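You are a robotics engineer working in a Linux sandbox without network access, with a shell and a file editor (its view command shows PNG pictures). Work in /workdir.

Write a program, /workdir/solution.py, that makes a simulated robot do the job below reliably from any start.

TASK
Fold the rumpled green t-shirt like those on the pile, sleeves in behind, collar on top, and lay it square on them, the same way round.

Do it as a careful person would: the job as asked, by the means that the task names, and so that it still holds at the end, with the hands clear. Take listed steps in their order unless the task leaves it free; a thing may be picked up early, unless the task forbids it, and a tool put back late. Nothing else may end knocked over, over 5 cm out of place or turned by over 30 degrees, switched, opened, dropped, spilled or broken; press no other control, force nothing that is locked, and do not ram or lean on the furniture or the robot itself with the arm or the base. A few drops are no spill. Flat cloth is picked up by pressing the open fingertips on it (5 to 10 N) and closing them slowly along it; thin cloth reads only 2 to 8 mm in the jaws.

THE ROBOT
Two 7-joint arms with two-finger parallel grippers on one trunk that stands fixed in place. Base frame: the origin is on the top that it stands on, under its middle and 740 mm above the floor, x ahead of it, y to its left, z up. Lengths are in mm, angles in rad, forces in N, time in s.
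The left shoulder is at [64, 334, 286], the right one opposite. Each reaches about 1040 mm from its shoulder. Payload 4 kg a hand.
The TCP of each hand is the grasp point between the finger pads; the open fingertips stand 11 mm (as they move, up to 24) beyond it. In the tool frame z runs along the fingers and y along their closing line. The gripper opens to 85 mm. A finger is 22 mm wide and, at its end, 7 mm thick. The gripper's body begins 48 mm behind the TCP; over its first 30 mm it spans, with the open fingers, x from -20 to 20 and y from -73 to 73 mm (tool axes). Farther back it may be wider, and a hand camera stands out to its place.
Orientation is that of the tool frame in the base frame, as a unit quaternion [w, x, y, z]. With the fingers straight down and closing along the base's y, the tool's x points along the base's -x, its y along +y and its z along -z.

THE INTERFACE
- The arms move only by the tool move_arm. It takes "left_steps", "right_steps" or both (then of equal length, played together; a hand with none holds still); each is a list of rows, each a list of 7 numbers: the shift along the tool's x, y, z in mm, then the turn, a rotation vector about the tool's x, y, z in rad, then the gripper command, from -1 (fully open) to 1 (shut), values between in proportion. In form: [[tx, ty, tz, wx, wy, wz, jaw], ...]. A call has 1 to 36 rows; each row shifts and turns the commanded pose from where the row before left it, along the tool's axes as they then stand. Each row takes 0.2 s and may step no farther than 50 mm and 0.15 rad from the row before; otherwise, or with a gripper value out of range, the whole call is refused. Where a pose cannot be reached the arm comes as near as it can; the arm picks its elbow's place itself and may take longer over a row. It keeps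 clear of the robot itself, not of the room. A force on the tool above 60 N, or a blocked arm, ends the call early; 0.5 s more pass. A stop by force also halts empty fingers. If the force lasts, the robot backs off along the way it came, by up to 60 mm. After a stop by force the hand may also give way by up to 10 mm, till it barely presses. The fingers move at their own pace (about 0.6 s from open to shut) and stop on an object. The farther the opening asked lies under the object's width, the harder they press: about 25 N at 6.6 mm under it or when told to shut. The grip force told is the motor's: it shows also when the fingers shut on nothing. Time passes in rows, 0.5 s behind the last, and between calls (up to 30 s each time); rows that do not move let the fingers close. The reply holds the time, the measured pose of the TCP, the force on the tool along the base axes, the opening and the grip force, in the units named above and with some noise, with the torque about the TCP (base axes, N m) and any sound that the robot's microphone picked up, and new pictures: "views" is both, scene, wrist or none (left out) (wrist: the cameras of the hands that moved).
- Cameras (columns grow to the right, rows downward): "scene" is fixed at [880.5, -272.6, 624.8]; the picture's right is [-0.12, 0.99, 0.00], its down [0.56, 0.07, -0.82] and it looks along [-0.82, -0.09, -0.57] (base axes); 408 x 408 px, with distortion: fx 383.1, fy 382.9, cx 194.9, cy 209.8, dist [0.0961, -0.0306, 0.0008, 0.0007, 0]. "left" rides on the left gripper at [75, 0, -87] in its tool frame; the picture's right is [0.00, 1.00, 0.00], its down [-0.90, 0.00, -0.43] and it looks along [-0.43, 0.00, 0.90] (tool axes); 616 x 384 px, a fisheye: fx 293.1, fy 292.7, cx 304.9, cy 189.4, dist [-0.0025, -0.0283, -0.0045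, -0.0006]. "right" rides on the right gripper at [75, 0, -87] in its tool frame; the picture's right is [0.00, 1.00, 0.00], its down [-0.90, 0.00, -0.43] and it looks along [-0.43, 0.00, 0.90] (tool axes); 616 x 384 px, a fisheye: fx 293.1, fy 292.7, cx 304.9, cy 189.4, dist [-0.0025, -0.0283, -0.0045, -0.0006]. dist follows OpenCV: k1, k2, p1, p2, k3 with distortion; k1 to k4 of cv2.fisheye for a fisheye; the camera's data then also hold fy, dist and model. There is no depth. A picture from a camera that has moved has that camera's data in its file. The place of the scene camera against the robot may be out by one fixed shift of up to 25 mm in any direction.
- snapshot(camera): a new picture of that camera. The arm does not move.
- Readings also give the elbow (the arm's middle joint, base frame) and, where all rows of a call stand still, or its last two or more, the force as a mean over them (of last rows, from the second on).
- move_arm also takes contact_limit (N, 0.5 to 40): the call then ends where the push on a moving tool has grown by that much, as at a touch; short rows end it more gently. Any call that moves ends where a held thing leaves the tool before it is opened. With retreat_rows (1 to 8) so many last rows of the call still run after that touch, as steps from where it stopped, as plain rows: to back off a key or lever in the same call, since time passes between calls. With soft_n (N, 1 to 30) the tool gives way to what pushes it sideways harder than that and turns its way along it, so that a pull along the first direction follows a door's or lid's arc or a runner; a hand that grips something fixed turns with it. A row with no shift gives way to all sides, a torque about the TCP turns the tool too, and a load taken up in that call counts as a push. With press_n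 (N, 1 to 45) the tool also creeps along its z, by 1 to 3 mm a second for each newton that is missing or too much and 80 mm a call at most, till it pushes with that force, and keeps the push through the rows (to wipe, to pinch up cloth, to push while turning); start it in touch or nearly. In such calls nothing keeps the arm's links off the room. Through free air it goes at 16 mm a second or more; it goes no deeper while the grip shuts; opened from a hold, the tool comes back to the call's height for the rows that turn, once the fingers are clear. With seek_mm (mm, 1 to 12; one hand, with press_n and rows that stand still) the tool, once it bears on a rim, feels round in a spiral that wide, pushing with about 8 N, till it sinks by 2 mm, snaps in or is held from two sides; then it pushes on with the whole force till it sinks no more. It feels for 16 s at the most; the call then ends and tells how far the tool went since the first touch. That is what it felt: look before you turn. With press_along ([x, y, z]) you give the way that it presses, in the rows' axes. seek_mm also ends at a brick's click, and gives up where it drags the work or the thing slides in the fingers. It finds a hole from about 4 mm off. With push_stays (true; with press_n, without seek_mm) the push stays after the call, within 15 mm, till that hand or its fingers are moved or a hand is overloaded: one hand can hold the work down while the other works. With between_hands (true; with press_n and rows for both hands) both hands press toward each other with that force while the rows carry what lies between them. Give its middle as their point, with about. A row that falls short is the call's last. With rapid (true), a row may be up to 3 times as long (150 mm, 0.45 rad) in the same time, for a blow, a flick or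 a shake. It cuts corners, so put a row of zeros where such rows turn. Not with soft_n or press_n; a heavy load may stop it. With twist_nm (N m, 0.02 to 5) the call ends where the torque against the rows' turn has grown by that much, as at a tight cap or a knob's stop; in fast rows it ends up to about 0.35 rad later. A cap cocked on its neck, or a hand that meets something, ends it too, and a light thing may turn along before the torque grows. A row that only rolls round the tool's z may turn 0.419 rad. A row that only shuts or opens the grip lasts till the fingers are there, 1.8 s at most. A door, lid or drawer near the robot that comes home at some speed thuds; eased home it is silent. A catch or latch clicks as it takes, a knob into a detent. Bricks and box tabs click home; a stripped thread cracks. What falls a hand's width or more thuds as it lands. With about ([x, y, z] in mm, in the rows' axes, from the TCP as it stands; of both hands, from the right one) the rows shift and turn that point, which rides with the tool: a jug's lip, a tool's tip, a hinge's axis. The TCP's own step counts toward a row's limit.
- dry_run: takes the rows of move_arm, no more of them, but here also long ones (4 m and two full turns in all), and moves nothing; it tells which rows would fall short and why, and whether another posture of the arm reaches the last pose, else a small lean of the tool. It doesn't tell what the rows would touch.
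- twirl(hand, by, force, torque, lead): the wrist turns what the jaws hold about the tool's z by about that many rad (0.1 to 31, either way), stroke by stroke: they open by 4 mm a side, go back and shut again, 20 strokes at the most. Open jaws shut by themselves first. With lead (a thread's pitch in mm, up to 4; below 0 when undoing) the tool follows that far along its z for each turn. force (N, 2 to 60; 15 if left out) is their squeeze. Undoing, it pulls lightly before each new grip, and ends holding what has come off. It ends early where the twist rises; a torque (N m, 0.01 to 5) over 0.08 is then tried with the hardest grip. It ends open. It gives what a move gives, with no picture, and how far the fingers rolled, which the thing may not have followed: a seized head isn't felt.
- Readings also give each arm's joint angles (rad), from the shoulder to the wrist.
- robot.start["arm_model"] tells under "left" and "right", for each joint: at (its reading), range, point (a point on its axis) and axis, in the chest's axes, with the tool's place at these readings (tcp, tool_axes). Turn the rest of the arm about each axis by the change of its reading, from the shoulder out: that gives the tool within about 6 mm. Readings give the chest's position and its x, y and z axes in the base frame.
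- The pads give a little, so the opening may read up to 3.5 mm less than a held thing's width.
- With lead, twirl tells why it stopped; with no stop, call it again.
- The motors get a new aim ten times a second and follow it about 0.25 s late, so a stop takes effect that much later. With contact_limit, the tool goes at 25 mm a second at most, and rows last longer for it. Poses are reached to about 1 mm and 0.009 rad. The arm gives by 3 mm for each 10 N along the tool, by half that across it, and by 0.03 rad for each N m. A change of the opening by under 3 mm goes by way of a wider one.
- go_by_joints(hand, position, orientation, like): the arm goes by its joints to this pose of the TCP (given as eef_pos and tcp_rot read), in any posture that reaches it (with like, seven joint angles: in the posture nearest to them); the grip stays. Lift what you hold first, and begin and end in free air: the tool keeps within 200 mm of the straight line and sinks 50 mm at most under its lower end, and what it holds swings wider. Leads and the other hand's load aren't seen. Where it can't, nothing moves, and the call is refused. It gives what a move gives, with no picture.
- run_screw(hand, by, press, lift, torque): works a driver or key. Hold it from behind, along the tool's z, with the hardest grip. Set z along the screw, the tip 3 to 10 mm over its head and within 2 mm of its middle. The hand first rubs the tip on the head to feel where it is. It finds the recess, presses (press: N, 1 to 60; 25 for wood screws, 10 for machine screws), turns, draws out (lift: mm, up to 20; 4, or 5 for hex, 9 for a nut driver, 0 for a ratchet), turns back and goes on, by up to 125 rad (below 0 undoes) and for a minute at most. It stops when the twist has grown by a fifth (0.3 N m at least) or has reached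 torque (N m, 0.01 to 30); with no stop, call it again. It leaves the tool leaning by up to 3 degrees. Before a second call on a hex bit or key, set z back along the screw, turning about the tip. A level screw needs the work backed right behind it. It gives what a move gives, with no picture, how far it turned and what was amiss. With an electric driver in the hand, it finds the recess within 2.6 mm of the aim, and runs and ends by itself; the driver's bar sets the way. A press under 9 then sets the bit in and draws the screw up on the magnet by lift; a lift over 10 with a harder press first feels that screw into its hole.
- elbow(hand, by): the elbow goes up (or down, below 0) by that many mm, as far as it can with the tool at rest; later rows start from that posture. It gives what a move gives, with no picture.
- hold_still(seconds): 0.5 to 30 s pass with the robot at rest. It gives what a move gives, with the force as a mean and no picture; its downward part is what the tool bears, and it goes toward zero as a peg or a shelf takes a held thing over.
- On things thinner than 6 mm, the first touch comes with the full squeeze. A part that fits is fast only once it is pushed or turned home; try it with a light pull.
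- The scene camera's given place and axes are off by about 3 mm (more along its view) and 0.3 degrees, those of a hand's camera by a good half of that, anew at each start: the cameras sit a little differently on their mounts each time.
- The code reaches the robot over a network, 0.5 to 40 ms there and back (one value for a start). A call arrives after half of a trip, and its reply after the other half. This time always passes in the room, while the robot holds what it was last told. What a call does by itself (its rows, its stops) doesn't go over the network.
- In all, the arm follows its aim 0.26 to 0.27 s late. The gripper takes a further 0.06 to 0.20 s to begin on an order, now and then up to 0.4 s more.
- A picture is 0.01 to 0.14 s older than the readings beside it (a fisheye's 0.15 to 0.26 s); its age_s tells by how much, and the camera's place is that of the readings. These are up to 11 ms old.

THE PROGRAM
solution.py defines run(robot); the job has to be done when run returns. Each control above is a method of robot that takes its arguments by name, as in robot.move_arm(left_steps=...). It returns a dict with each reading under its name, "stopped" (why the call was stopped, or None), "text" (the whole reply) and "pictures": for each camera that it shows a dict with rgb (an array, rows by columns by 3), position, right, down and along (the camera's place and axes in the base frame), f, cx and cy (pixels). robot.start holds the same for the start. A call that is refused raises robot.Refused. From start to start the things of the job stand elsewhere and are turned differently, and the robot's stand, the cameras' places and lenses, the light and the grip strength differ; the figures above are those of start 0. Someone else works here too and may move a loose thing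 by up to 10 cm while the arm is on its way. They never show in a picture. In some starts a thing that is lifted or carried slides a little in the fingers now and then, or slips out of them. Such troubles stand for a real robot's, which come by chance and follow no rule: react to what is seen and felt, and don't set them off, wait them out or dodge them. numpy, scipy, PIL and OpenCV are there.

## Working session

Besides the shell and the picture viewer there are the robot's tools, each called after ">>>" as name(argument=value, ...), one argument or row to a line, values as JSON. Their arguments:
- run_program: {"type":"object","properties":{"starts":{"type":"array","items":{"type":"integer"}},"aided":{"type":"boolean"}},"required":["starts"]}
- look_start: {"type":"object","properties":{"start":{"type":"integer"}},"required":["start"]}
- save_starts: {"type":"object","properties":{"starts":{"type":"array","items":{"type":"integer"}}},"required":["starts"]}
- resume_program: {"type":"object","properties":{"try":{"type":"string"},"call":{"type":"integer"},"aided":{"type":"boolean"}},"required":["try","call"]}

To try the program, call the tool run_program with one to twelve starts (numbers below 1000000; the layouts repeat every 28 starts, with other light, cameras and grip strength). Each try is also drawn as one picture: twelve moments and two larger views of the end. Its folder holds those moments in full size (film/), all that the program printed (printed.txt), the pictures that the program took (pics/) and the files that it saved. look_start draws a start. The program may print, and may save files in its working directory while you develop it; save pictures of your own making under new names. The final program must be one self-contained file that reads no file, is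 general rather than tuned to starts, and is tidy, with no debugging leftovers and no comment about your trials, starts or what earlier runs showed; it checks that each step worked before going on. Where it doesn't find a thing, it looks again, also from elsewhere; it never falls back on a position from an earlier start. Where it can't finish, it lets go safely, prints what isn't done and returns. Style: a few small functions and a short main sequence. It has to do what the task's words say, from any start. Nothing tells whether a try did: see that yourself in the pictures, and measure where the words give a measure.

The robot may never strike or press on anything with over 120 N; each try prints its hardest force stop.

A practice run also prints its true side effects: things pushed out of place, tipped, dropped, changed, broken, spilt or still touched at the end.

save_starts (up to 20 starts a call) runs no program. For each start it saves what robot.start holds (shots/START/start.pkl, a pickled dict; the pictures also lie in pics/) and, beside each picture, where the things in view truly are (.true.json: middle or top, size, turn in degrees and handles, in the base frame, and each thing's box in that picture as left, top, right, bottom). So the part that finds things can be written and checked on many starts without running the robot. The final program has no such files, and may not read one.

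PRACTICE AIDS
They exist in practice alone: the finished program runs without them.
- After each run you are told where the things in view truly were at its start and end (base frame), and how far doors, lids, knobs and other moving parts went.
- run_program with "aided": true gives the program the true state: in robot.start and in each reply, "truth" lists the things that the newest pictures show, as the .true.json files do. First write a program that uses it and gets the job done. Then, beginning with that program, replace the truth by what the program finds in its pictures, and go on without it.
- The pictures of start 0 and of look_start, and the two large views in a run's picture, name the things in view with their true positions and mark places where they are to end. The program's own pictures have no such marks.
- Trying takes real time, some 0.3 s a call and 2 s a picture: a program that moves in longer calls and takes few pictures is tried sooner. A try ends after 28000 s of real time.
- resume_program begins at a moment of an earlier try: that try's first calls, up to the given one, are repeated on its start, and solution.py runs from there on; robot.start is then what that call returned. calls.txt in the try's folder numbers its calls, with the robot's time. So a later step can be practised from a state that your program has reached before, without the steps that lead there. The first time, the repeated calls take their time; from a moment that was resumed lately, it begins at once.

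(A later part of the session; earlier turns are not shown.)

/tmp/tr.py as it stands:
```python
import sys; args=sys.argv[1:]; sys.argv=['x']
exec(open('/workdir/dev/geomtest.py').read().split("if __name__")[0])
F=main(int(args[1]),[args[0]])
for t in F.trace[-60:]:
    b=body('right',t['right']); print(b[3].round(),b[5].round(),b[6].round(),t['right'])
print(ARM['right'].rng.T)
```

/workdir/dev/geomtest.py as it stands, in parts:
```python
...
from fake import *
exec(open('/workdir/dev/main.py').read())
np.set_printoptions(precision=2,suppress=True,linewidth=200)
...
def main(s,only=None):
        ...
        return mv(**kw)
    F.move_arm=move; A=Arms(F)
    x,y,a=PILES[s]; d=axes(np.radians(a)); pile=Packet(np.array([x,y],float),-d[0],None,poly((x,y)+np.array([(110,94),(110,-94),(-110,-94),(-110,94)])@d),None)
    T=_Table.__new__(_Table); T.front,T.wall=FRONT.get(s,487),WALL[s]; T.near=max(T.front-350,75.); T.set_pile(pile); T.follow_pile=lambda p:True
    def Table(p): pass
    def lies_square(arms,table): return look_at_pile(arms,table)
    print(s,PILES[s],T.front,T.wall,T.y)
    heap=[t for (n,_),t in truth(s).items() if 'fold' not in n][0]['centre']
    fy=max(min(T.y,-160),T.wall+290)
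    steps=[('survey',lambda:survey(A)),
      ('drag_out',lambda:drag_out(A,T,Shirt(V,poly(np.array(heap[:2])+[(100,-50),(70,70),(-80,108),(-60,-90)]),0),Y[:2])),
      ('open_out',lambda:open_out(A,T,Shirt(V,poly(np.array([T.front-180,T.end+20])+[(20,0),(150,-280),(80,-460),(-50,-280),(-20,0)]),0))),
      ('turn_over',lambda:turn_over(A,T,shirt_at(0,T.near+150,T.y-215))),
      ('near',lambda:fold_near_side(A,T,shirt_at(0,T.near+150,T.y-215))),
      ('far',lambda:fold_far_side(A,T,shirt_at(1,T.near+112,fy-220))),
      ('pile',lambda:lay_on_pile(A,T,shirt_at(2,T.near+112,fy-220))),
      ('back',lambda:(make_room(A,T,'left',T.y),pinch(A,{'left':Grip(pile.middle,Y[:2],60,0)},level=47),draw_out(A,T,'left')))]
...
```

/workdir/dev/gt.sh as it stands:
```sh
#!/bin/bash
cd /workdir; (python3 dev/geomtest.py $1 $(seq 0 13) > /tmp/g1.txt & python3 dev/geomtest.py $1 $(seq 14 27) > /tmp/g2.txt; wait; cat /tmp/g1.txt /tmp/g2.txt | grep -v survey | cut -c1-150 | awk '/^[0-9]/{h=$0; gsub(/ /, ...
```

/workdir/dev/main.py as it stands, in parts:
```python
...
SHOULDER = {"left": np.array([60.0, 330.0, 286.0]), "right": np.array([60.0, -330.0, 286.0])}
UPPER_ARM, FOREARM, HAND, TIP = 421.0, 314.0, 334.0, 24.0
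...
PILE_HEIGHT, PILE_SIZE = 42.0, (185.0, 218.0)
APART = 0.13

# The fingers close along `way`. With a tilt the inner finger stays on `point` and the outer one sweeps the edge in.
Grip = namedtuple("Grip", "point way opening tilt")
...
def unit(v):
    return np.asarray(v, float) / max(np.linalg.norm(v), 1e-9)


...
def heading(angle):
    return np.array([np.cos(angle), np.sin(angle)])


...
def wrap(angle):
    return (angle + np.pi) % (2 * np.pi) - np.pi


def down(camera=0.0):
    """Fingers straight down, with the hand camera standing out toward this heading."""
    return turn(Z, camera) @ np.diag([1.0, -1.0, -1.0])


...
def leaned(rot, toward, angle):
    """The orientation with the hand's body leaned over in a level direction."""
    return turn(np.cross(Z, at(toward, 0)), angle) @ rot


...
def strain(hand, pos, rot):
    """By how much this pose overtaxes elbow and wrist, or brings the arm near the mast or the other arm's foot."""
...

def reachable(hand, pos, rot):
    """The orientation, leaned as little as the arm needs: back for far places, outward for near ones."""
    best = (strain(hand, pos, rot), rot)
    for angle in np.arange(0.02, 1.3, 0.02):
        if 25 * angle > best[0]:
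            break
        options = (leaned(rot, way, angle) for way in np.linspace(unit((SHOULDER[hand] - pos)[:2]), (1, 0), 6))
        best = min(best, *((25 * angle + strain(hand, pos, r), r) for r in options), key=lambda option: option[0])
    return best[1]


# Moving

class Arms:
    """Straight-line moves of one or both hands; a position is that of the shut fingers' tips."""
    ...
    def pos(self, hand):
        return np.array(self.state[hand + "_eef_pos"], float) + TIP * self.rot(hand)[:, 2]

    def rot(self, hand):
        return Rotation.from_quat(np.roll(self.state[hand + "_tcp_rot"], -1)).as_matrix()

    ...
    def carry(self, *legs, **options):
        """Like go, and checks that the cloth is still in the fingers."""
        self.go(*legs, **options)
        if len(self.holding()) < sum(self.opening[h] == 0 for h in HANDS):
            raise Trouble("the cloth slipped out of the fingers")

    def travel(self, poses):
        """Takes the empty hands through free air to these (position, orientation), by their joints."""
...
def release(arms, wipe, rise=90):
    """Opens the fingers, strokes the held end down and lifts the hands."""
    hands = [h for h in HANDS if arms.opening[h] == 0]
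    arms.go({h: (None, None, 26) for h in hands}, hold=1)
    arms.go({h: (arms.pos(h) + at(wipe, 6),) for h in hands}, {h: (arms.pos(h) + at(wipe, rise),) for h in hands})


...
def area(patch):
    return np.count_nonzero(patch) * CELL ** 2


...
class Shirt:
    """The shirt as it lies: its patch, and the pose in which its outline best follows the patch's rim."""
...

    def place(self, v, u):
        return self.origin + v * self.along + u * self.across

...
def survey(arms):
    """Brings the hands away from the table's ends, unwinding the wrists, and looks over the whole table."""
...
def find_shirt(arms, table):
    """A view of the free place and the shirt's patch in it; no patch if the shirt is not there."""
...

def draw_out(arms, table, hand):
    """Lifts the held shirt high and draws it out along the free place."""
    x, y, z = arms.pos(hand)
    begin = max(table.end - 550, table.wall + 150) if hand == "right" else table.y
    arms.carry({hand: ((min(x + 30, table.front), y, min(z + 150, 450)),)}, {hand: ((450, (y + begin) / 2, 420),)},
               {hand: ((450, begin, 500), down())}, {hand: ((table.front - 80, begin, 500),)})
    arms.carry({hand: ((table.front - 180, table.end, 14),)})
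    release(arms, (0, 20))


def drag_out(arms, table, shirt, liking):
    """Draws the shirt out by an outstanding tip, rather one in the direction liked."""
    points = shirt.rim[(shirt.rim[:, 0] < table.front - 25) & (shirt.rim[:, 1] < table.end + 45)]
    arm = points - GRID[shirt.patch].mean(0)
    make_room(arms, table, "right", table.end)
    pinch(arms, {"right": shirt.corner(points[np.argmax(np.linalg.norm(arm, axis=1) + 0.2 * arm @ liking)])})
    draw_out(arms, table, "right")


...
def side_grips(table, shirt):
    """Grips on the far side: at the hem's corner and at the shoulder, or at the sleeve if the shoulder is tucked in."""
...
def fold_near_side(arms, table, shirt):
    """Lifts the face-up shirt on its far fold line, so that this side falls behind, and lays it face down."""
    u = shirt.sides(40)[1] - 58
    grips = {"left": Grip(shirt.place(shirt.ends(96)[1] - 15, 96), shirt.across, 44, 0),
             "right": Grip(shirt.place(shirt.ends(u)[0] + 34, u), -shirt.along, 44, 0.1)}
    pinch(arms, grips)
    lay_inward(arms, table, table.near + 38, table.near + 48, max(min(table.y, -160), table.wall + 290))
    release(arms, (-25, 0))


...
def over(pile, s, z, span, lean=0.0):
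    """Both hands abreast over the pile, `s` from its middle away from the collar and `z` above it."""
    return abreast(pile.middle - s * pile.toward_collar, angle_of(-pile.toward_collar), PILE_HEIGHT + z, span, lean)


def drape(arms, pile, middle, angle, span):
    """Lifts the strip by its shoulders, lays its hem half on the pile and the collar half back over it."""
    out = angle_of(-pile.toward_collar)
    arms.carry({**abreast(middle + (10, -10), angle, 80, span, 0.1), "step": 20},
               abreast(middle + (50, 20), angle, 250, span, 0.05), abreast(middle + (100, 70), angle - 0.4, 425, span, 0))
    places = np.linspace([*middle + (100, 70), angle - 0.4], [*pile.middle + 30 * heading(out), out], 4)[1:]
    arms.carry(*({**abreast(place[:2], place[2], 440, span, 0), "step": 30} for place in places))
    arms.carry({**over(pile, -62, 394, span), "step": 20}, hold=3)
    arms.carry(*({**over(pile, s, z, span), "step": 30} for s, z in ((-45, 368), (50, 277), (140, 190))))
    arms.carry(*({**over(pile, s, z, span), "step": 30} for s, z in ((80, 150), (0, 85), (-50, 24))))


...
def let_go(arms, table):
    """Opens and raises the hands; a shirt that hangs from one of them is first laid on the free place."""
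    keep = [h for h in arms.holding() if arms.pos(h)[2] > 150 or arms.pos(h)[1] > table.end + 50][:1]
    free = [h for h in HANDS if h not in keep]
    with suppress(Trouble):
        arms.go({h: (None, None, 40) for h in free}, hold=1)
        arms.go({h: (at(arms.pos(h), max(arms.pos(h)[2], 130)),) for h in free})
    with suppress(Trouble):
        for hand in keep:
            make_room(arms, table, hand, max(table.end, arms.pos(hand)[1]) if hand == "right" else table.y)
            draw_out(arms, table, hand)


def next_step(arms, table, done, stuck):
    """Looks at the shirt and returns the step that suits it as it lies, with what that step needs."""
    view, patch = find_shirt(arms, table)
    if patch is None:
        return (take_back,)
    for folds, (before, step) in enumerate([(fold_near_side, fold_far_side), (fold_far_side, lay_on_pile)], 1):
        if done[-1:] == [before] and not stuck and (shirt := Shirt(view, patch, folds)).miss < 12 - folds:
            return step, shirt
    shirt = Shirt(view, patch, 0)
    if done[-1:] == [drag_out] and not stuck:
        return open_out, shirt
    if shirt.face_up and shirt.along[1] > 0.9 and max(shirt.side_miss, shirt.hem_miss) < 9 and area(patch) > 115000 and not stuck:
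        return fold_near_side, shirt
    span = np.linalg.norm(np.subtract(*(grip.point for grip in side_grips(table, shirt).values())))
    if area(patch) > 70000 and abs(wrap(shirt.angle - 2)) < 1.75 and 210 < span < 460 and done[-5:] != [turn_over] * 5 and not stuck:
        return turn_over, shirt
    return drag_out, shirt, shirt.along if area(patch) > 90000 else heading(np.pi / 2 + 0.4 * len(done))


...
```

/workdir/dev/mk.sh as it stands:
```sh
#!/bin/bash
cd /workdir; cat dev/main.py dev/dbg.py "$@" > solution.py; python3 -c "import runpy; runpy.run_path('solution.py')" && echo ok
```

```bash
cd /workdir && python3 - <<'E'
import re
s=open('dev/main.py').read()
old=s[s.index('def draw_out'):s.index('def drag_out')]
new='''def draw_out(arms, table, hand):
    """Lifts the held shirt high and draws it out along the free place."""
    x, y, z = arms.pos(hand)
    begin = max(table.end - 550, table.wall + 150) if hand == "right" else table.y
    arms.carry({hand: ((min(x + 30, table.front), y, min(z + 150, 450)),)}, {hand: ((450, (y + begin) / 2, 420),)},
               {hand: ((450, begin, 500), down())})
    arms.travel({hand: ((table.front - 80, begin, 500), down())})
    arms.carry({hand: ((table.front - 180, table.end, 14),)})
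    release(arms, (0, 20))


'''
open('dev/main.py','w').write(s.replace(old,new))
E
python3 dev/geomtest.py drag_out open_out turn_over near far back 4 24 26 15 3 13 | cut -c1-130
```

```text
4 (143, 523, 21) 387 -420 -60.0
  survey          n 30 arm  326 fore-fore  cam  224 wall   13 el pole  153 own  224 ex  120 q6 1.84 L q3 0.4 q7 -0.1..2.3  R q3 1.
  drag_out        n 98 arm  159 up-hand    cam  244 wall    9 el pole  139 own  338 ex  139 q6 1.90 L q3 0.0 q7 -0.5..0.0  R q3 0.
  open_out        n 81 arm  159 up-hand    cam  244 wall   23 el pole  186 own  133 ex   63 q6 1.88 L q3 0.4 q7 -0.5..0.3  R q3 0.
  turn_over       n 81 arm  284 fore-hand  cam  195 wall   32 el pole  143 own  110 ex  105 q6 1.88 L q3 0.4 q7 -0.5..1.1  R q3 0.
  near            n 82 arm  269 hand-hand  cam  146 wall -127 el pole  104 own   95 ex   78 q6 1.88 L q3 0.3 q7 -0.5..0.9  R q3 0.
  far             n 63 arm  300 fore-fore  cam  110 wall   -6 wr pole  105 own  102 ex   56 q6 1.88 L q3 0.3 q7 -0.5..0.8  R q3 0.
  back            n 97 arm  220 hand-hand  cam  110 wall   27 el pole  115 own  149 ex    9 q6 1.91 L q3 0.9 q7 -1.0..1.2  R q3 0.
24 (241, 527, 28) 437 -420 -60.0
  survey          n 30 arm  360 fore-fore  cam  236 wall   13 el pole  151 own  239 ex  121 q6 1.84 L q3 0.3 q7 -0.1..2.4  R q3 1.
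  drag_out        n 98 arm  199 up-fore    cam  244 wall   22 el pole  145 own  371 ex  139 q6 1.88 L q3 0.0 q7 -0.5..0.0  R q3 0.
  open_out        n 82 arm  199 up-fore    cam  244 wall   40 el pole  191 own  139 ex   85 q6 1.88 L q3 0.3 q7 -0.5..0.3  R q3 0.
  turn_over       n 81 arm  287 fore-hand  cam  187 wall   42 el pole  151 own  115 ex  108 q6 1.88 L q3 0.4 q7 -0.5..1.1  R q3 0.
  near            n 83 arm  270 hand-hand  cam  147 wall  -55 el pole  113 own  109 ex   74 q6 1.88 L q3 0.3 q7 -0.5..1.0  R q3 0.
  far             n 68 arm  293 fore-fore  cam  124 wall   24 wr pole  105 own  109 ex   61 q6 1.88 L q3 0.2 q7 -0.5..0.9  R q3 0.
  back            n 96 arm  224 hand-hand  cam  118 wall   28 el pole  110 own  157 ex   49 q6 1.89 L q3 0.6 q7 -0.9..0.8  R q3 0.
26 (170, 540, -14) 437 -420 -60.0
  survey          n 30 arm  240 hand-fore  cam  243 wall   -6 wr pole  125 own  311 ex  122 q6 1.94 L q3 0.3 q7 -0.1..2.4  R q3 1.
  drag_out        n 97 arm  199 up-fore    cam  244 wall   22 el pole  148 own  371 ex  139 q6 1.88 L q3 0.0 q7 -0.5..0.0  R q3 0.
  open_out        n 82 arm  199 up-fore    cam  244 wall   40 el pole  191 own  139 ex   85 q6 1.88 L q3 0.3 q7 -0.5..0.3  R q3 0.
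  turn_over       n 81 arm  287 fore-hand  cam  187 wall   42 el pole  151 own  115 ex  108 q6 1.88 L q3 0.4 q7 -0.5..1.1  R q3 0.
  near            n 83 arm  270 hand-hand  cam  147 wall  -55 el pole  113 own  109 ex   74 q6 1.88 L q3 0.3 q7 -0.5..1.0  R q3 0.
  far             n 68 arm  293 fore-fore  cam  124 wall   24 wr pole  105 own  109 ex   61 q6 1.88 L q3 0.2 q7 -0.5..0.9  R q3 0.
  back            n 97 arm  222 hand-hand  cam  118 wall   28 el pole  110 own  157 ex   20 q6 1.90 L q3 0.7 q7 -0.9..1.1  R q3 0.
15 (295, 402, 4) 487 -420 -60.0
  survey          n 31 arm  400 fore-fore  cam  244 wall  -13 wr pole  299 own  385 ex  126 q6 1.84 L q3 0.3 q7 -0.1..2.4  R q3 1.
  drag_out        n 96 arm  245 up-fore    cam  244 wall   35 el pole  152 own  305 ex  142 q6 1.88 L q3 0.0 q7 -0.5..0.0  R q3 0.
  open_out        n 82 arm  245 up-fore    cam  244 wall   47 el pole  211 own  167 ex  127 q6 1.88 L q3 0.3 q7 -0.5..0.2  R q3 0.
  turn_over       n 81 arm  292 fore-hand  cam  186 wall   47 el pole  174 own  138 ex   88 q6 1.88 L q3 0.3 q7 -0.5..1.2  R q3 0.
  near            n 82 arm  277 hand-hand  cam  153 wall  -17 el pole  159 own  138 ex   88 q6 1.88 L q3 0.1 q7 -0.5..1.0  R q3 0.
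  far             n 68 arm  300 fore-fore  cam  124 wall   16 wr pole  130 own  142 ex   74 q6 1.88 L q3 0.3 q7 -0.5..0.9  R q3 0.
  back            n 94 arm  226 hand-hand  cam  118 wall   30 el pole  141 own  193 ex   63 q6 1.88 L q3 0.3 q7 -0.9..0.3  R q3 0.
3 (307, 368, -25) 487 -470 -64.0
  survey          n 30 arm  365 fore-fore  cam  237 wall   62 el pole  161 own  201 ex  120 q6 1.84 L q3 0.3 q7 -0.1..2.4  R q3 1.
  drag_out        n 95 arm  273 up-fore    cam  244 wall   80 el pole  176 own  298 ex  155 q6 1.88 L q3 0.0 q7 -0.5..0.0  R q3 0.
  open_out        n 82 arm  273 up-fore    cam  244 wall   89 el pole  207 own  166 ex  127 q6 1.88 L q3 0.3 q7 -0.5..0.0  R q3 0.
  turn_over       n 81 arm  292 fore-hand  cam  186 wall   95 el pole  169 own  136 ex   85 q6 1.88 L q3 0.3 q7 -0.5..1.2  R q3 0.
  near            n 82 arm  276 hand-hand  cam  151 wall   42 wr pole  151 own  136 ex   85 q6 1.88 L q3 0.0 q7 -0.5..1.0  R q3 0.
  far             n 68 arm  300 fore-fore  cam  124 wall   50 wr pole  121 own  142 ex   76 q6 1.88 L q3 0.2 q7 -0.5..0.9  R q3 0.
  back            n 93 arm  272 hand-hand  cam  121 wall   71 wr pole  133 own  195 ex   71 q6 1.89 L q3 0.3 q7 -0.8..0.2  R q3 0.
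13 (260, 132, -4) 487 -670 -270.0
  survey          n 30 arm  394 fore-fore  cam  241 wall  124 wr pole  323 own  394 ex  125 q6 1.84 L q3 0.3 q7 -0.1..2.2  R q3 0.
  drag_out        n 96 arm  313 hand-hand  cam  256 wall  107 tc pole  274 own  200 ex  167 q6 1.90 L q3 0.0 q7 -0.8..0.0  R q3 0.
  open_out        n 82 arm  269 hand-base  cam  245 wall  112 wr pole  124 own  190 ex   88 q6 1.88 L q3 0.1 q7 -1.1..0.0  R q3 0.
  turn_over       n 81 arm  243 hand-base  cam  184 wall  102 wr pole  112 own  154 ex   88 q6 1.88 L q3 0.1 q7 -1.1..0.8  R q3 0.
  near            n 82 arm  227 hand-base  cam  158 wall  115 wr pole  112 own  154 ex   93 q6 1.86 L q3 0.0 q7 -0.8..0.8  R q3 0.
  far             n 68 arm  220 hand-up    cam  124 wall  111 wr pole  100 own  178 ex   83 q6 1.85 L q3 0.2 q7 -0.8..0.7  R q3 0.
  back            n 92 arm  222 fore-up    cam  114 wall  100 wr pole  109 own  211 ex   83 q6 1.89 L q3 0.2 q7 -1.0..0.2  R q3 0.
```

```bash
cd /workdir && python3 /tmp/tr.py near 4 | tail -64 | head -62; python3 /tmp/tr.py survey 15 | head -14
```

```text
  survey          n 30 arm  326 fore-fore  cam  224 wall   13 el pole  153 own  224 ex  120 q6 1.84 L q3 0.4 q7 -0.1..2.3  R q3 1.8 q7 -2.3..-0.4
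  near            n 82 arm  289 fore-hand  cam  212 wall -127 el pole  104 own   95 ex   78 q6 1.88 L q3 0.0 q7 -0.5..0.9  R q3 0.2 q7 -0.4..0.9
[ 443. -210.  424.] [ 480. -210.  732.] [ 182. -301.  688.] [ 0.28  0.3   0.    1.13 -0.03  1.83 -0.28]
[ 443. -210.  424.] [ 480. -210.  732.] [ 182. -301.  688.] [ 0.28  0.3   0.    1.13 -0.03  1.83 -0.28]
[ 443. -210.  424.] [ 480. -210.  732.] [ 182. -301.  688.] [ 0.28  0.3   0.    1.13 -0.03  1.83 -0.28]
[ 443. -210.  424.] [ 480. -210.  732.] [ 182. -301.  688.] [ 0.28  0.3   0.    1.13 -0.03  1.83 -0.28]
[ 443. -210.  424.] [ 480. -210.  732.] [ 182. -301.  688.] [ 0.28  0.3   0.    1.13 -0.03  1.83 -0.28]
[ 446. -212.  376.] [ 480. -220.  684.] [ 177. -305.  689.] [ 0.25  0.29  0.    1.3  -0.05  1.65 -0.24]
[ 443. -216.  329.] [ 472. -232.  637.] [ 172. -309.  691.] [ 0.23  0.27  0.    1.47 -0.07  1.48 -0.19]
[ 432. -222.  283.] [ 457. -245.  592.] [ 167. -313.  692.] [ 0.21  0.26  0.    1.64 -0.09  1.31 -0.15]
[ 415. -230.  240.] [ 434. -259.  548.] [ 162. -316.  694.] [ 0.19  0.25  0.    1.81 -0.11  1.13 -0.11]
[ 391. -240.  200.] [ 404. -272.  508.] [ 156. -320.  695.] [ 0.16  0.23  0.    1.98 -0.13  0.96 -0.06]
[ 361. -252.  164.] [ 368. -285.  473.] [ 151. -323.  697.] [ 0.14  0.22  0.    2.15 -0.15  0.79 -0.02]
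[ 326. -266.  134.] [ 326. -297.  442.] [ 145. -325.  698.] [ 0.12  0.2   0.    2.32 -0.17  0.61  0.02]
[ 326. -266.  104.] [ 326. -297.  412.] [ 180. -323.  689.] [ 0.11  0.29 -0.01  2.36 -0.21  0.49  0.06]
[ 326. -266.   74.] [ 326. -297.  382.] [ 217. -322.  676.] [ 0.08  0.38 -0.04  2.4  -0.24  0.36  0.1 ]
[ 326. -266.   31.] [ 326. -297.  340.] [ 274. -327.  648.] [ 0.04  0.54 -0.1   2.43 -0.28  0.17  0.15]
[ 326. -266.   31.] [ 326. -297.  340.] [ 274. -327.  648.] [ 0.04  0.54 -0.1   2.43 -0.28  0.17  0.15]
[ 326. -266.   31.] [ 326. -297.  340.] [ 274. -327.  648.] [ 0.04  0.54 -0.1   2.43 -0.28  0.17  0.15]
[ 326. -266.   31.] [ 326. -297.  340.] [ 274. -327.  648.] [ 0.04  0.54 -0.1   2.43 -0.28  0.17  0.15]
[ 326. -266.   31.] [ 326. -297.  340.] [ 274. -327.  648.] [ 0.04  0.54 -0.1   2.43 -0.28  0.17  0.15]
[ 326. -264.   31.] [ 326. -295.  339.] [ 275. -325.  648.] [ 0.05  0.54 -0.1   2.43 -0.29  0.17  0.15]
[ 326. -261.   31.] [ 326. -292.  339.] [ 275. -322.  648.] [ 0.06  0.54 -0.1   2.43 -0.29  0.17  0.14]
[ 326. -258.   31.] [ 326. -289.  339.] [ 275. -320.  647.] [ 0.07  0.54 -0.1   2.43 -0.29  0.17  0.13]
[ 326. -255.   31.] [ 326. -286.  339.] [ 275. -317.  647.] [ 0.08  0.54 -0.1   2.43 -0.3   0.17  0.13]
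[ 326. -253.   30.] [ 326. -284.  339.] [ 275. -315.  647.] [ 0.09  0.54 -0.1   2.43 -0.3   0.17  0.12]
[ 326. -250.   30.] [ 326. -281.  339.] [ 275. -313.  647.] [ 0.11  0.54 -0.09  2.43 -0.3   0.17  0.11]
[ 326. -247.   30.] [ 326. -278.  339.] [ 275. -310.  647.] [ 0.12  0.54 -0.09  2.42 -0.31  0.17  0.11]
[ 326. -244.   30.] [ 326. -275.  338.] [ 275. -308.  647.] [ 0.13  0.54 -0.09  2.42 -0.31  0.17  0.1 ]
[ 326. -244.   30.] [ 326. -275.  338.] [ 275. -308.  647.] [ 0.13  0.54 -0.09  2.42 -0.31  0.17  0.1 ]
[ 329. -243.   63.] [ 329. -274.  372.] [ 232. -304.  669.] [ 0.18  0.43 -0.02  2.39 -0.28  0.32  0.07]
[ 333. -242.   97.] [ 333. -273.  405.] [ 193. -305.  684.] [ 0.23  0.33  0.03  2.34 -0.24  0.47  0.02]
[ 336. -240.  130.] [ 336. -271.  438.] [ 158. -310.  695.] [ 0.25  0.24  0.06  2.29 -0.2   0.61 -0.04]
[ 339. -251.  169.] [ 339. -282.  478.] [ 122. -320.  702.] [ 0.24  0.15  0.08  2.22 -0.16  0.76 -0.04]
[ 342. -261.  208.] [ 342. -292.  517.] [  93. -328.  705.] [ 0.22  0.08  0.1   2.14 -0.13  0.92 -0.04]
[ 345. -272.  247.] [ 345. -303.  556.] [  71. -333.  706.] [ 0.2   0.02  0.11  2.05 -0.12  1.06 -0.03]
[ 348. -282.  286.] [ 348. -313.  595.] [  55. -336.  707.] [ 0.19 -0.02  0.13  1.95 -0.1   1.2  -0.02]
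[ 351. -293.  326.] [ 351. -324.  634.] [  45. -338.  706.] [ 0.17 -0.04  0.15  1.84 -0.1   1.34 -0.  ]
[ 354. -303.  365.] [ 354. -334.  673.] [  41. -339.  706.] [ 0.16 -0.05  0.17  1.73 -0.09  1.47  0.02]
[ 357. -314.  404.] [ 357. -345.  712.] [  43. -338.  706.] [ 0.15 -0.05  0.19  1.6  -0.09  1.59  0.04]
[ 357. -317.  404.] [ 357. -348.  712.] [  43. -338.  706.] [ 0.14 -0.05  0.19  1.6  -0.09  1.59  0.05]
[ 392. -316.  399.] [ 392. -347.  707.] [  78. -333.  706.] [ 0.14  0.04  0.2   1.53 -0.11  1.58  0.06]
[ 427. -315.  394.] [ 427. -346.  702.] [ 113. -329.  703.] [ 0.13  0.12  0.21  1.46 -0.13  1.57  0.08]
[ 427. -315.  351.] [ 427. -346.  660.] [ 116. -328.  703.] [ 0.13  0.13  0.21  1.58 -0.13  1.44  0.09]
[ 427. -315.  309.] [ 427. -346.  617.] [ 125. -327.  702.] [ 0.13  0.15  0.21  1.7  -0.14  1.31  0.11]
[ 427. -315.  266.] [ 427. -346.  575.] [ 139. -326.  699.] [ 0.12  0.19  0.2   1.8  -0.15  1.17  0.13]
[ 427. -315.  224.] [ 427. -346.  532.] [ 159. -324.  695.] [ 0.12  0.23  0.2   1.89 -0.17  1.04  0.16]
[ 395. -315.  199.] [ 402. -346.  507.] [ 152. -325.  696.] [ 0.11  0.22  0.2   2.   -0.17  0.96  0.18]
[ 362. -315.  174.] [ 377. -346.  482.] [ 149. -326.  697.] [ 0.11  0.21  0.19  2.12 -0.18  0.88  0.19]
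[ 330. -315.  149.] [ 352. -346.  456.] [ 150. -326.  697.] [ 0.1   0.21  0.19  2.23 -0.19  0.79  0.22]
[ 297. -315.  124.] [ 327. -346.  431.] [ 158. -327.  695.] [ 0.09  0.23  0.18  2.34 -0.21  0.69  0.26]
[ 265. -315.   99.] [ 302. -346.  405.] [ 173. -328.  691.] [ 0.07  0.27  0.17  2.45 -0.25  0.57  0.31]
[ 233. -317.   82.] [ 307. -371.  378.] [ 214. -344.  677.] [-0.05  0.37  0.14  2.46 -0.32  0.61  0.47]
[ 201. -318.   65.] [ 309. -395.  345.] [ 260. -368.  654.] [-0.16  0.5   0.13  2.47 -0.34  0.63  0.59]
[ 169. -320.   48.] [ 310. -417.  306.] [ 307. -399.  620.] [-0.25  0.65  0.12  2.46 -0.34  0.63  0.68]
[ 136. -321.   30.] [ 307. -438.  261.] [ 350. -435.  572.] [-0.33  0.82  0.12  2.45 -0.33  0.63  0.75]
[ 136. -321.   30.] [ 307. -438.  261.] [ 350. -435.  572.] [-0.33  0.82  0.12  2.45 -0.33  0.63  0.75]
[ 136. -321.   30.] [ 307. -438.  261.] [ 350. -435.  572.] [-0.33  0.82  0.12  2.45 -0.33  0.63  0.75]
[ 111. -324.   34.] [ 284. -478.  241.] [ 346. -492.  548.] [-0.5   0.9   0.12  2.44 -0.28  0.67  0.88]
[ 112. -322.   63.] [ 299. -445.  278.] [ 334. -429.  590.] [-0.33  0.76  0.17  2.47 -0.26  0.75  0.73]
[ 113. -319.   91.] [ 312. -411.  311.] [ 308. -374.  623.] [-0.16  0.64  0.22  2.47 -0.22  0.85  0.56]
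[ 114. -317.  119.] [ 324. -376.  340.] [ 275. -334.  647.] [ 0.01  0.53  0.25  2.44 -0.17  0.97  0.37]
15 (295, 402, 4) 487 -420 -60.0
  survey          n 31 arm  400 fore-fore  cam  244 wall  -13 wr pole  299 own  385 ex  126 q6 1.84 L q3 0.3 q7 -0.1..2.4  R q3 1.0 q7 -2.6..-0.4
[ 458. -384.  355.] [ 458. -383.  665.] [ 169. -262.  687.] [ 0.62  0.3   1.04  1.48 -0.25  1.51 -2.58]
[ 455. -368.  359.] [ 455. -368.  669.] [ 159. -265.  690.] [ 0.65  0.27  1.01  1.49 -0.23  1.51 -2.5 ]
[ 452. -353.  363.] [ 452. -353.  673.] [ 150. -268.  692.] [ 0.68  0.25  0.98  1.49 -0.2   1.51 -2.42]
[ 449. -338.  367.] [ 449. -337.  677.] [ 142. -271.  694.] [ 0.7   0.23  0.94  1.49 -0.18  1.52 -2.33]
[ 445. -323.  371.] [ 446. -322.  681.] [ 135. -274.  696.] [ 0.73  0.21  0.91  1.48 -0.17  1.53 -2.25]
[ 442. -307.  376.] [ 442. -307.  686.] [ 130. -276.  697.] [ 0.75  0.2   0.87  1.48 -0.15  1.54 -2.16]
[ 439. -292.  380.] [ 439. -291.  690.] [ 125. -277.  698.] [ 0.77  0.19  0.84  1.47 -0.14  1.55 -2.07]
[ 436. -277.  384.] [ 436. -276.  694.] [ 122. -279.  699.] [ 0.78  0.18  0.8   1.46 -0.13  1.56 -1.98]
[ 433. -261.  388.] [ 433. -261.  698.] [ 119. -279.  699.] [ 0.8   0.17  0.77  1.45 -0.12  1.57 -1.89]
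[ 429. -246.  392.] [ 430. -245.  702.] [ 117. -279.  700.] [ 0.82  0.17  0.74  1.44 -0.11  1.58 -1.8 ]
[ 426. -231.  396.] [ 427. -230.  706.] [ 116. -279.  700.] [ 0.83  0.17  0.71  1.42 -0.11  1.59 -1.7 ]
[ 423. -215.  400.] [ 423. -215.  710.] [ 115. -278.  700.] [ 0.85  0.17  0.68  1.4  -0.11  1.6  -1.6 ]
```

```bash
cd /workdir && python3 - <<'E'
s=open('dev/main.py').read()
old=s[s.index('def reachable'):s.index('# Moving')]
new='''def reachable(hand, pos, rot):
    """The orientation, leaned as little as the arm needs: back for far places, outward for near ones."""
    best, near = (strain(hand, pos, rot), rot), np.linalg.norm(pos - HAND * rot[:, 2] - SHOULDER[hand]) < 280
    ways = np.linspace(unit((pos - SHOULDER[hand])[:2]) * (1 if near else -1), (1, 0), 6)
    for angle in np.arange(0.02, 1.3, 0.02):
        if 25 * angle > best[0]:
            break
        options = (leaned(rot, way, angle) for way in ways)
        best = min(best, *((25 * angle + strain(hand, pos, r), r) for r in options), key=lambda option: option[0])
    return best[1]


'''
s=s.replace(old,new).replace('table.wall + 290','table.wall + 310')
open('dev/main.py','w').write(s)
E
sed -i 's/T.wall+290/T.wall+310/' dev/geomtest.py
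dev/gt.sh "near far pile" | cut -c1-125
```

```text
0 (257,152,11)   near            n 82 arm  265 hand-base  cam  212 wall   75 wr pole  130 own  175 ex  104 q6 1.89 L q3 0.0 q
0 (257,152,11)   far             n 68 arm  228 hand-base  cam  124 wall   71 wr pole  101 own  175 ex   83 q6 1.88 L q3 0.2 q
0 (257,152,11)   pile            n231 arm  122 fore-hand  cam   -6 wall  111 wr pole  110 own  179 ex  -43 q6 1.89 L q3 0.7 q
1 (310,429,10)   near            n 82 arm  295 fore-hand  cam  220 wall   36 el pole  167 own  146 ex   92 q6 1.88 L q3 0.1 q
1 (310,429,10)   far             n 68 arm  276 hand-fore  cam  124 wall   36 el pole  136 own  146 ex   73 q6 1.88 L q3 0.3 q
1 (310,429,10)   pile            n236 arm  160 hand-hand  cam    8 wall   44 el pole  142 own  195 ex -108 q6 2.03 L q3 1.5 q
2 (327,453,11)   near            n 82 arm  295 fore-hand  cam  220 wall   24 wr pole  151 own  142 ex   99 q6 1.88 L q3 0.0 q
2 (327,453,11)   far             n 68 arm  300 fore-fore  cam  124 wall   27 wr pole  121 own  142 ex   76 q6 1.88 L q3 0.2 q
2 (327,453,11)   pile            n238 arm  134 hand-hand  cam    8 wall   50 wr pole  133 own  196 ex  -55 q6 1.91 L q3 1.9 q
3 (307,368,-25)   near            n 82 arm  295 fore-hand  cam  220 wall   24 wr pole  151 own  142 ex   98 q6 1.88 L q3 0.0 
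3 (307,368,-25)   far             n 68 arm  300 fore-fore  cam  124 wall   27 wr pole  121 own  142 ex   76 q6 1.88 L q3 0.2 
3 (307,368,-25)   pile            n235 arm  106 fore-hand  cam    8 wall   50 wr pole  114 own  196 ex    7 q6 1.92 L q3 1.5 
4 (143,523,21)   near            n 82 arm  289 fore-hand  cam  205 wall   26 el pole  111 own  110 ex   72 q6 1.88 L q3 0.0 q
4 (143,523,21)   far             n 63 arm  211 hand-fore  cam   91 wall   35 el pole  112 own  110 ex   54 q6 1.88 L q3 0.4 q
4 (143,523,21)   pile            n249 arm  117 base-hand  cam   10 wall   60 el pole  107 own  151 ex -152 q6 2.04 L q3 1.9 q
5 (286,414,10)   near            n 82 arm  295 fore-hand  cam  220 wall   24 wr pole  151 own  142 ex   99 q6 1.88 L q3 0.0 q
5 (286,414,10)   far             n 68 arm  300 fore-fore  cam  124 wall   27 wr pole  121 own  142 ex   76 q6 1.88 L q3 0.2 q
5 (286,414,10)   pile            n237 arm  133 hand-hand  cam    8 wall   50 wr pole  123 own  181 ex  -95 q6 1.99 L q3 1.7 q
6 (222,158,10)   near            n 82 arm  273 hand-base  cam  213 wall  181 wr pole  132 own  171 ex  103 q6 1.86 L q3 0.0 q
6 (222,158,10)   far             n 68 arm  236 hand-base  cam  124 wall  179 wr pole  102 own  171 ex   82 q6 1.86 L q3 0.2 q
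6 (222,158,10)   pile            n231 arm   84 fore-hand  cam  -15 wall  219 wr pole  111 own  161 ex  -49 q6 1.88 L q3 0.8 q
7 (315,450,-8)   near            n 82 arm  295 fore-hand  cam  220 wall   24 wr pole  151 own  142 ex   99 q6 1.88 L q3 0.0 q
7 (315,450,-8)   far             n 68 arm  300 fore-fore  cam  124 wall   27 wr pole  121 own  142 ex   76 q6 1.88 L q3 0.2 q
7 (315,450,-8)   pile            n238 arm  133 hand-hand  cam    8 wall   50 wr pole  133 own  196 ex  -43 q6 1.95 L q3 1.9 q
8 (226,149,5)   near            n 82 arm  273 hand-base  cam  213 wall  181 wr pole  132 own  171 ex  103 q6 1.86 L q3 0.0 q7
8 (226,149,5)   far             n 68 arm  236 hand-base  cam  124 wall  179 wr pole  102 own  171 ex   82 q6 1.86 L q3 0.2 q7
8 (226,149,5)   pile            n231 arm  107 fore-hand  cam  -10 wall  219 wr pole  111 own  166 ex  -45 q6 1.88 L q3 0.7 q7
9 (288,501,19)   near            n 82 arm  295 fore-hand  cam  220 wall   24 wr pole  151 own  142 ex   99 q6 1.88 L q3 0.0 q
9 (288,501,19)   far             n 68 arm  300 fore-fore  cam  124 wall   27 wr pole  121 own  142 ex   76 q6 1.88 L q3 0.2 q
9 (288,501,19)   pile            n240 arm  135 hand-hand  cam    8 wall   50 wr pole  133 own  196 ex -138 q6 2.04 L q3 1.6 q
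10 (294,345,-22)   near            n 82 arm  294 hand-hand  cam  219 wall  124 wr pole  151 own  142 ex   98 q6 1.90 L q3 0.0
10 (294,345,-22)   far             n 68 arm  300 fore-fore  cam  124 wall  127 wr pole  121 own  142 ex   76 q6 1.90 L q3 0.2
10 (294,345,-22)   pile            n235 arm  128 up-fore    cam    8 wall  150 wr pole  109 own  185 ex  -22 q6 1.90 L q3 2.2
11 (334,398,6)   near            n 82 arm  295 fore-hand  cam  220 wall   24 wr pole  151 own  142 ex   99 q6 1.88 L q3 0.0 q
11 (334,398,6)   far             n 68 arm  300 fore-fore  cam  124 wall   27 wr pole  121 own  142 ex   76 q6 1.88 L q3 0.2 q
11 (334,398,6)   pile            n237 arm  133 hand-hand  cam    8 wall   50 wr pole  133 own  196 ex  -35 q6 1.88 L q3 2.1 q
12 (283,143,-27)   near            n 82 arm  239 hand-base  cam  213 wall  162 wr pole  127 own  188 ex  105 q6 1.87 L q3 0.0
12 (283,143,-27)   far             n 68 arm  204 hand-base  cam  124 wall  154 wr pole   98 own  188 ex   85 q6 1.86 L q3 0.2
12 (283,143,-27)   pile            n234 arm  143 fore-fore  cam    8 wall  182 wr pole  106 own  204 ex   -7 q6 1.89 L q3 0.3
13 (260,132,-4)   near            n 82 arm  258 hand-base  cam  213 wall   70 wr pole  129 own  178 ex  104 q6 1.86 L q3 0.0 
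13 (260,132,-4)   far             n 68 arm  221 hand-base  cam  124 wall   67 wr pole  100 own  178 ex   83 q6 1.85 L q3 0.2 
13 (260,132,-4)   pile            n231 arm  146 hand-hand  cam    7 wall  103 wr pole  109 own  185 ex  -33 q6 1.90 L q3 0.5 
14 (284,450,28)   near            n 82 arm  295 fore-hand  cam  220 wall   24 wr pole  151 own  142 ex   99 q6 1.88 L q3 0.0 
14 (284,450,28)   far             n 68 arm  300 fore-fore  cam  124 wall   27 wr pole  121 own  142 ex   76 q6 1.88 L q3 0.2 
14 (284,450,28)   pile            n237 arm  133 hand-hand  cam    8 wall   50 wr pole  133 own  193 ex -141 q6 2.01 L q3 1.5 
15 (295,402,4)   near            n 82 arm  295 fore-hand  cam  220 wall   36 el pole  167 own  146 ex   92 q6 1.88 L q3 0.1 q
15 (295,402,4)   far             n 68 arm  276 hand-fore  cam  124 wall   36 el pole  136 own  146 ex   73 q6 1.88 L q3 0.3 q
15 (295,402,4)   pile            n235 arm  151 up-fore    cam    8 wall   44 el pole  117 own  186 ex -104 q6 2.04 L q3 1.5 q
16 (255,128,14)   near            n 82 arm  239 hand-base  cam  213 wall  162 wr pole  127 own  188 ex  105 q6 1.87 L q3 0.0 
16 (255,128,14)   far             n 68 arm  204 hand-base  cam  124 wall  154 wr pole   98 own  188 ex   85 q6 1.86 L q3 0.2 
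16 (255,128,14)   pile            n231 arm  128 fore-hand  cam   -4 wall  182 wr pole  106 own  194 ex  -35 q6 1.89 L q3 0.6 
17 (340,76,-6)   near            n 82 arm  205 hand-base  cam  216 wall  147 wr pole  122 own  215 ex  107 q6 1.84 L q3 0.0 q
17 (340,76,-6)   far             n 71 arm  171 hand-base  cam  124 wall  125 wr pole   95 own  215 ex   88 q6 1.83 L q3 0.2 q
17 (340,76,-6)   pile            n231 arm  131 fore-fore  cam   11 wall  145 wr pole  103 own  222 ex   27 q6 1.89 L q3 0.2 q
18 (279,445,-1)   near            n 82 arm  295 fore-hand  cam  220 wall   24 wr pole  151 own  142 ex   99 q6 1.88 L q3 0.0 
18 (279,445,-1)   far             n 68 arm  300 fore-fore  cam  124 wall   27 wr pole  121 own  142 ex   76 q6 1.88 L q3 0.2 
18 (279,445,-1)   pile            n238 arm  132 up-fore    cam    8 wall   50 wr pole  122 own  196 ex -102 q6 2.04 L q3 1.6 
19 (292,473,11)   near            n 82 arm  295 fore-hand  cam  220 wall   24 wr pole  151 own  142 ex   99 q6 1.88 L q3 0.0 
19 (292,473,11)   far             n 68 arm  300 fore-fore  cam  124 wall   27 wr pole  121 own  142 ex   76 q6 1.88 L q3 0.2 
19 (292,473,11)   pile            n239 arm  134 hand-hand  cam    8 wall   50 wr pole  133 own  196 ex -119 q6 2.03 L q3 1.6 
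20 (237,117,-24)   near            n 82 arm  217 hand-base  cam  215 wall  152 wr pole  124 own  203 ex  106 q6 1.85 L q3 0.0
20 (237,117,-24)   far             n 68 arm  183 hand-base  cam  124 wall  137 wr pole   96 own  203 ex   87 q6 1.83 L q3 0.2
20 (237,117,-24)   pile            n234 arm  136 fore-fore  cam    9 wall  159 wr pole  104 own  185 ex  -29 q6 1.88 L q3 0.3
21 (242,550,-15)   near            n 82 arm  295 fore-hand  cam  220 wall   36 el pole  167 own  146 ex   92 q6 1.88 L q3 0.1
21 (242,550,-15)   far             n 68 arm  276 hand-fore  cam  124 wall   36 el pole  136 own  146 ex   73 q6 1.88 L q3 0.3
21 (242,550,-15)   pile            n249 arm  154 up-hand    cam    8 wall   44 el pole  126 own  154 ex  -78 q6 2.04 L q3 2.0
22 (305,362,-21)   near            n 82 arm  295 fore-hand  cam  220 wall   27 wr pole  150 own  142 ex   98 q6 1.88 L q3 0.0
22 (305,362,-21)   far             n 68 arm  300 fore-fore  cam  124 wall   29 wr pole  121 own  142 ex   76 q6 1.88 L q3 0.2
22 (305,362,-21)   pile            n235 arm  133 hand-hand  cam    8 wall   50 wr pole  105 own  196 ex  -10 q6 1.91 L q3 2.2
23 (292,416,-10)   near            n 82 arm  295 fore-hand  cam  220 wall   24 wr pole  151 own  142 ex   99 q6 1.88 L q3 0.0
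23 (292,416,-10)   far             n 68 arm  300 fore-fore  cam  124 wall   27 wr pole  121 own  142 ex   76 q6 1.88 L q3 0.2
23 (292,416,-10)   pile            n237 arm  128 up-fore    cam    8 wall   50 wr pole  122 own  196 ex  -51 q6 1.98 L q3 1.8
24 (241,527,28)   near            n 82 arm  290 fore-hand  cam  197 wall   34 el pole  121 own  117 ex   72 q6 1.88 L q3 0.1 
24 (241,527,28)   far             n 68 arm  184 hand-fore  cam   75 wall   35 el pole  104 own  117 ex   50 q6 1.88 L q3 0.3 
24 (241,527,28)   pile            n240 arm  139 up-fore    cam    9 wall   54 el pole  107 own  158 ex -193 q6 2.04 L q3 1.6 
25 (241,87,-18)   near            n 82 arm  198 hand-base  cam  217 wall  147 wr pole  122 own  222 ex  107 q6 1.84 L q3 0.0 
25 (241,87,-18)   far             n 70 arm  165 hand-base  cam  124 wall  117 wr pole   94 own  222 ex   89 q6 1.83 L q3 0.2 
25 (241,87,-18)   pile            n235 arm  129 fore-fore  cam    9 wall  137 wr pole  102 own  199 ex  -22 q6 1.88 L q3 0.2 
26 (170,540,-14)   near            n 82 arm  290 fore-hand  cam  197 wall   34 el pole  121 own  117 ex   72 q6 1.88 L q3 0.1
26 (170,540,-14)   far             n 68 arm  184 hand-fore  cam   75 wall   35 el pole  104 own  117 ex   50 q6 1.88 L q3 0.3
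26 (170,540,-14)   pile            n246 arm  122 base-hand  cam    9 wall   54 el pole  107 own  121 ex -108 q6 2.04 L q3 2.0
27 (288,416,32)   near            n 82 arm  295 fore-hand  cam  220 wall   24 wr pole  151 own  142 ex   99 q6 1.88 L q3 0.0 
27 (288,416,32)   far             n 68 arm  300 fore-fore  cam  124 wall   27 wr pole  121 own  142 ex   76 q6 1.88 L q3 0.2 
27 (288,416,32)   pile            n237 arm  132 up-fore    cam    8 wall   50 wr pole  133 own  173 ex -116 q6 1.96 L q3 1.6 
```

```bash
cd /workdir && grep -h -B1 -A1 '!' runs/024_start21/moves.txt runs/024_start26/moves.txt runs/020*/moves.txt runs/021*/moves.txt | cut -c1-330 | head -40
```

```text
16 move_ 5 rt2 t52.2  l [177 643 180] w3.6 F[-0.2  0.3  0.4] q[ 1.  -0.7  1.8  2.   0.7  1.2  2.1] e[-75 562 613] r [143 489 132] w4.0 F[-0.2  0.2 -0.8] q[ 1.3  1.1 -0.   0.9 -0.6  0.7 -2.8] e[158  21 494]
   ! right hand out of reach, approached as far as the arm can: row 5 (row 5: the arm would meet the other arm; short by 42.0 mm and 0.0 rad)
--
15 move_ 10 rt3 t48.4  l [193 610 149] w2.8 F[-0.1  0.  -0.1] q[ 1.  -0.7  1.8  2.1  0.7  1.1  2.1] e[-63 569 610] r [173 455 158] w2.0 F[0.4 0.3 0.5] q[ 1.4  1.   0.2  0.7 -0.4  1.  -2.8] e[128  27 498]
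   ! right hand out of reach, approached as far as the arm can: row 7 (row 7: the arm would meet the other arm; short by 17.0 mm and 0.052 rad)
16 move_ 4 rt1 t49.5  l [173 615 153] w2.8 F[-0.4  0.1 -0.6] q[ 1.  -0.7  1.8  2.1  0.7  1.1  2.1] e[-77 558 612] r [167 457 159] w2.0 F[-0.6 -1.1 -1.2] q[ 1.4  1.1  0.1  0.7 -0.4  1.  -2.8] e[129  30 492]
   ! right hand out of reach, approached as far as the arm can: row 1 (row 1: the arm would meet the other arm; short by 13.0 mm and 0.07 rad)
--
85 move_ 4 rt23 t258.2  l [ 241 -238   60] w4.2 F[0.4 0.3 0.5] q[ 1.3  0.9  0.   1.3  0.1  0.9 -1.4] e[143  13 552]
   ! left hand out of reach, approached as far as the arm can: row 4 (row 4: the arm would meet the other arm; short by 31.0 mm and 0.017 rad)
```

```bash
cd /workdir && python3 - <<'E'
s=open('dev/main.py').read()
old=s[s.index('def next_step'):]
new='''def next_step(arms, table, tried, troubles):
    """Looks at the shirt and returns the step that suits it as it lies, with what that step needs."""
    view, patch = find_shirt(arms, table)
    if patch is None:
        return (take_back,)
    last, stuck = tried[-1] if tried else None, troubles >= 2
    for folds in {fold_near_side: [1], fold_far_side: [2, 1], lay_on_pile: [2]}.get(last, []):
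        shirt = Shirt(view, patch, folds)
        if shirt.miss < 12 - folds and not shirt.face_up and not stuck:
            return (fold_far_side if folds == 1 else lay_on_pile), shirt
    shirt = Shirt(view, patch, 0)
    if not stuck:
        if last is (open_out if troubles else drag_out):
            return open_out, shirt
        if shirt.lies_ready():
            return fold_near_side, shirt
        span = np.linalg.norm(np.subtract(*(grip.point for grip in side_grips(table, shirt).values())))
        if area(patch) > 70000 and abs(wrap(shirt.angle - 2)) < 1.75 and 210 < span < 460 and tried[-5:] != [turn_over] * 5:
            return turn_over, shirt
    return drag_out, shirt, shirt.along if area(patch) > 90000 else heading(np.pi / 2 + 0.4 * len(tried))


def run(robot):
    arms, tried, troubles = Arms(robot), [], 0
    try:
        table = survey(arms)
    except Trouble as trouble:
        return print("Not done, the shirt was not touched:", trouble)
    while len(tried) < MOST_STEPS and troubles < 6:
        try:
            step, *needs = next_step(arms, table, tried, troubles)
            tried.append(step)
            step(arms, table, *needs)
            if step is lay_on_pile:
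                return
            troubles = 0
        except Trouble as trouble:
            print("Looking again:", trouble)
            let_go(arms, table)
            troubles += 1
    print("Not done: the shirt does not lie folded on the pile.")
'''
s=s.replace(old,new)
s=s.replace('APART = 0.13\n','APART = 0.13\nMOST_STEPS = 30\n')
s=s.replace('''    def place(self, v, u):''','''    def lies_ready(self):
        """Whether it lies spread and face up, with its collar to the robot's left."""
        spread = max(self.side_miss, self.hem_miss) < 9 and area(self.patch) > 115000
        return spread and self.face_up and self.along[1] > 0.9

    def place(self, v, u):''')
s=s.replace('''    arms.carry(*({**over(pile, s, z, span), "step": 30} for s, z in ((80, 150), (0, 85), (-50, 24))))
''','''    with suppress(Trouble):
        arms.carry(*({**over(pile, s, z, span), "step": 30} for s, z in ((80, 150), (0, 85), (-50, 24))))
''')
open('dev/main.py','w').write(s)
E
cat > dev/short.py <<'E'

MOST_STEPS = 10
_lies_square = lies_square
def lies_square(arms, table):
    global MOST_STEPS
    MOST_STEPS = 0
    ok = _lies_square(arms, table); print('SQUARE', ok); return ok
E
dev/mk.sh dev/short.py; python3 dev/geomtest.py 3 | cut -c1-120
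```

```text
ok
3 (307, 368, -25) 487 -470 -64.0
  survey          n 30 arm  365 fore-fore  cam  237 wall   62 el pole  161 own  201 ex  120 q6 1.84 L q3 0.3 q7 -0.1..2.
  drag_out        n 95 arm  273 up-fore    cam  244 wall   80 el pole  176 own  298 ex  155 q6 1.88 L q3 0.0 q7 -0.5..0.
  open_out        n 82 arm  273 up-fore    cam  244 wall   89 el pole  182 own  167 ex   80 q6 1.88 L q3 0.2 q7 -0.8..0.
  turn_over       n 81 arm  207 fore-fore  cam  143 wall   95 el pole  157 own  144 ex   79 q6 1.88 L q3 0.2 q7 -0.8..1.
  near            n 82 arm  164 hand-fore  cam   89 wall   24 wr pole  151 own  142 ex   79 q6 1.88 L q3 0.1 q7 -0.5..1.
  far             n 68 arm  300 fore-fore  cam  124 wall   27 wr pole  121 own  142 ex   76 q6 1.88 L q3 0.2 q7 -0.5..0.
  pile            n235 arm  106 fore-hand  cam    8 wall   50 wr pole  114 own  196 ex    7 q6 1.92 L q3 1.5 q7 -1.6..3.
  back            n 93 arm  272 hand-hand  cam  211 wall   81 el pole  269 own  250 ex   71 q6 1.89 L q3 0.3 q7 -0.8..0.
```

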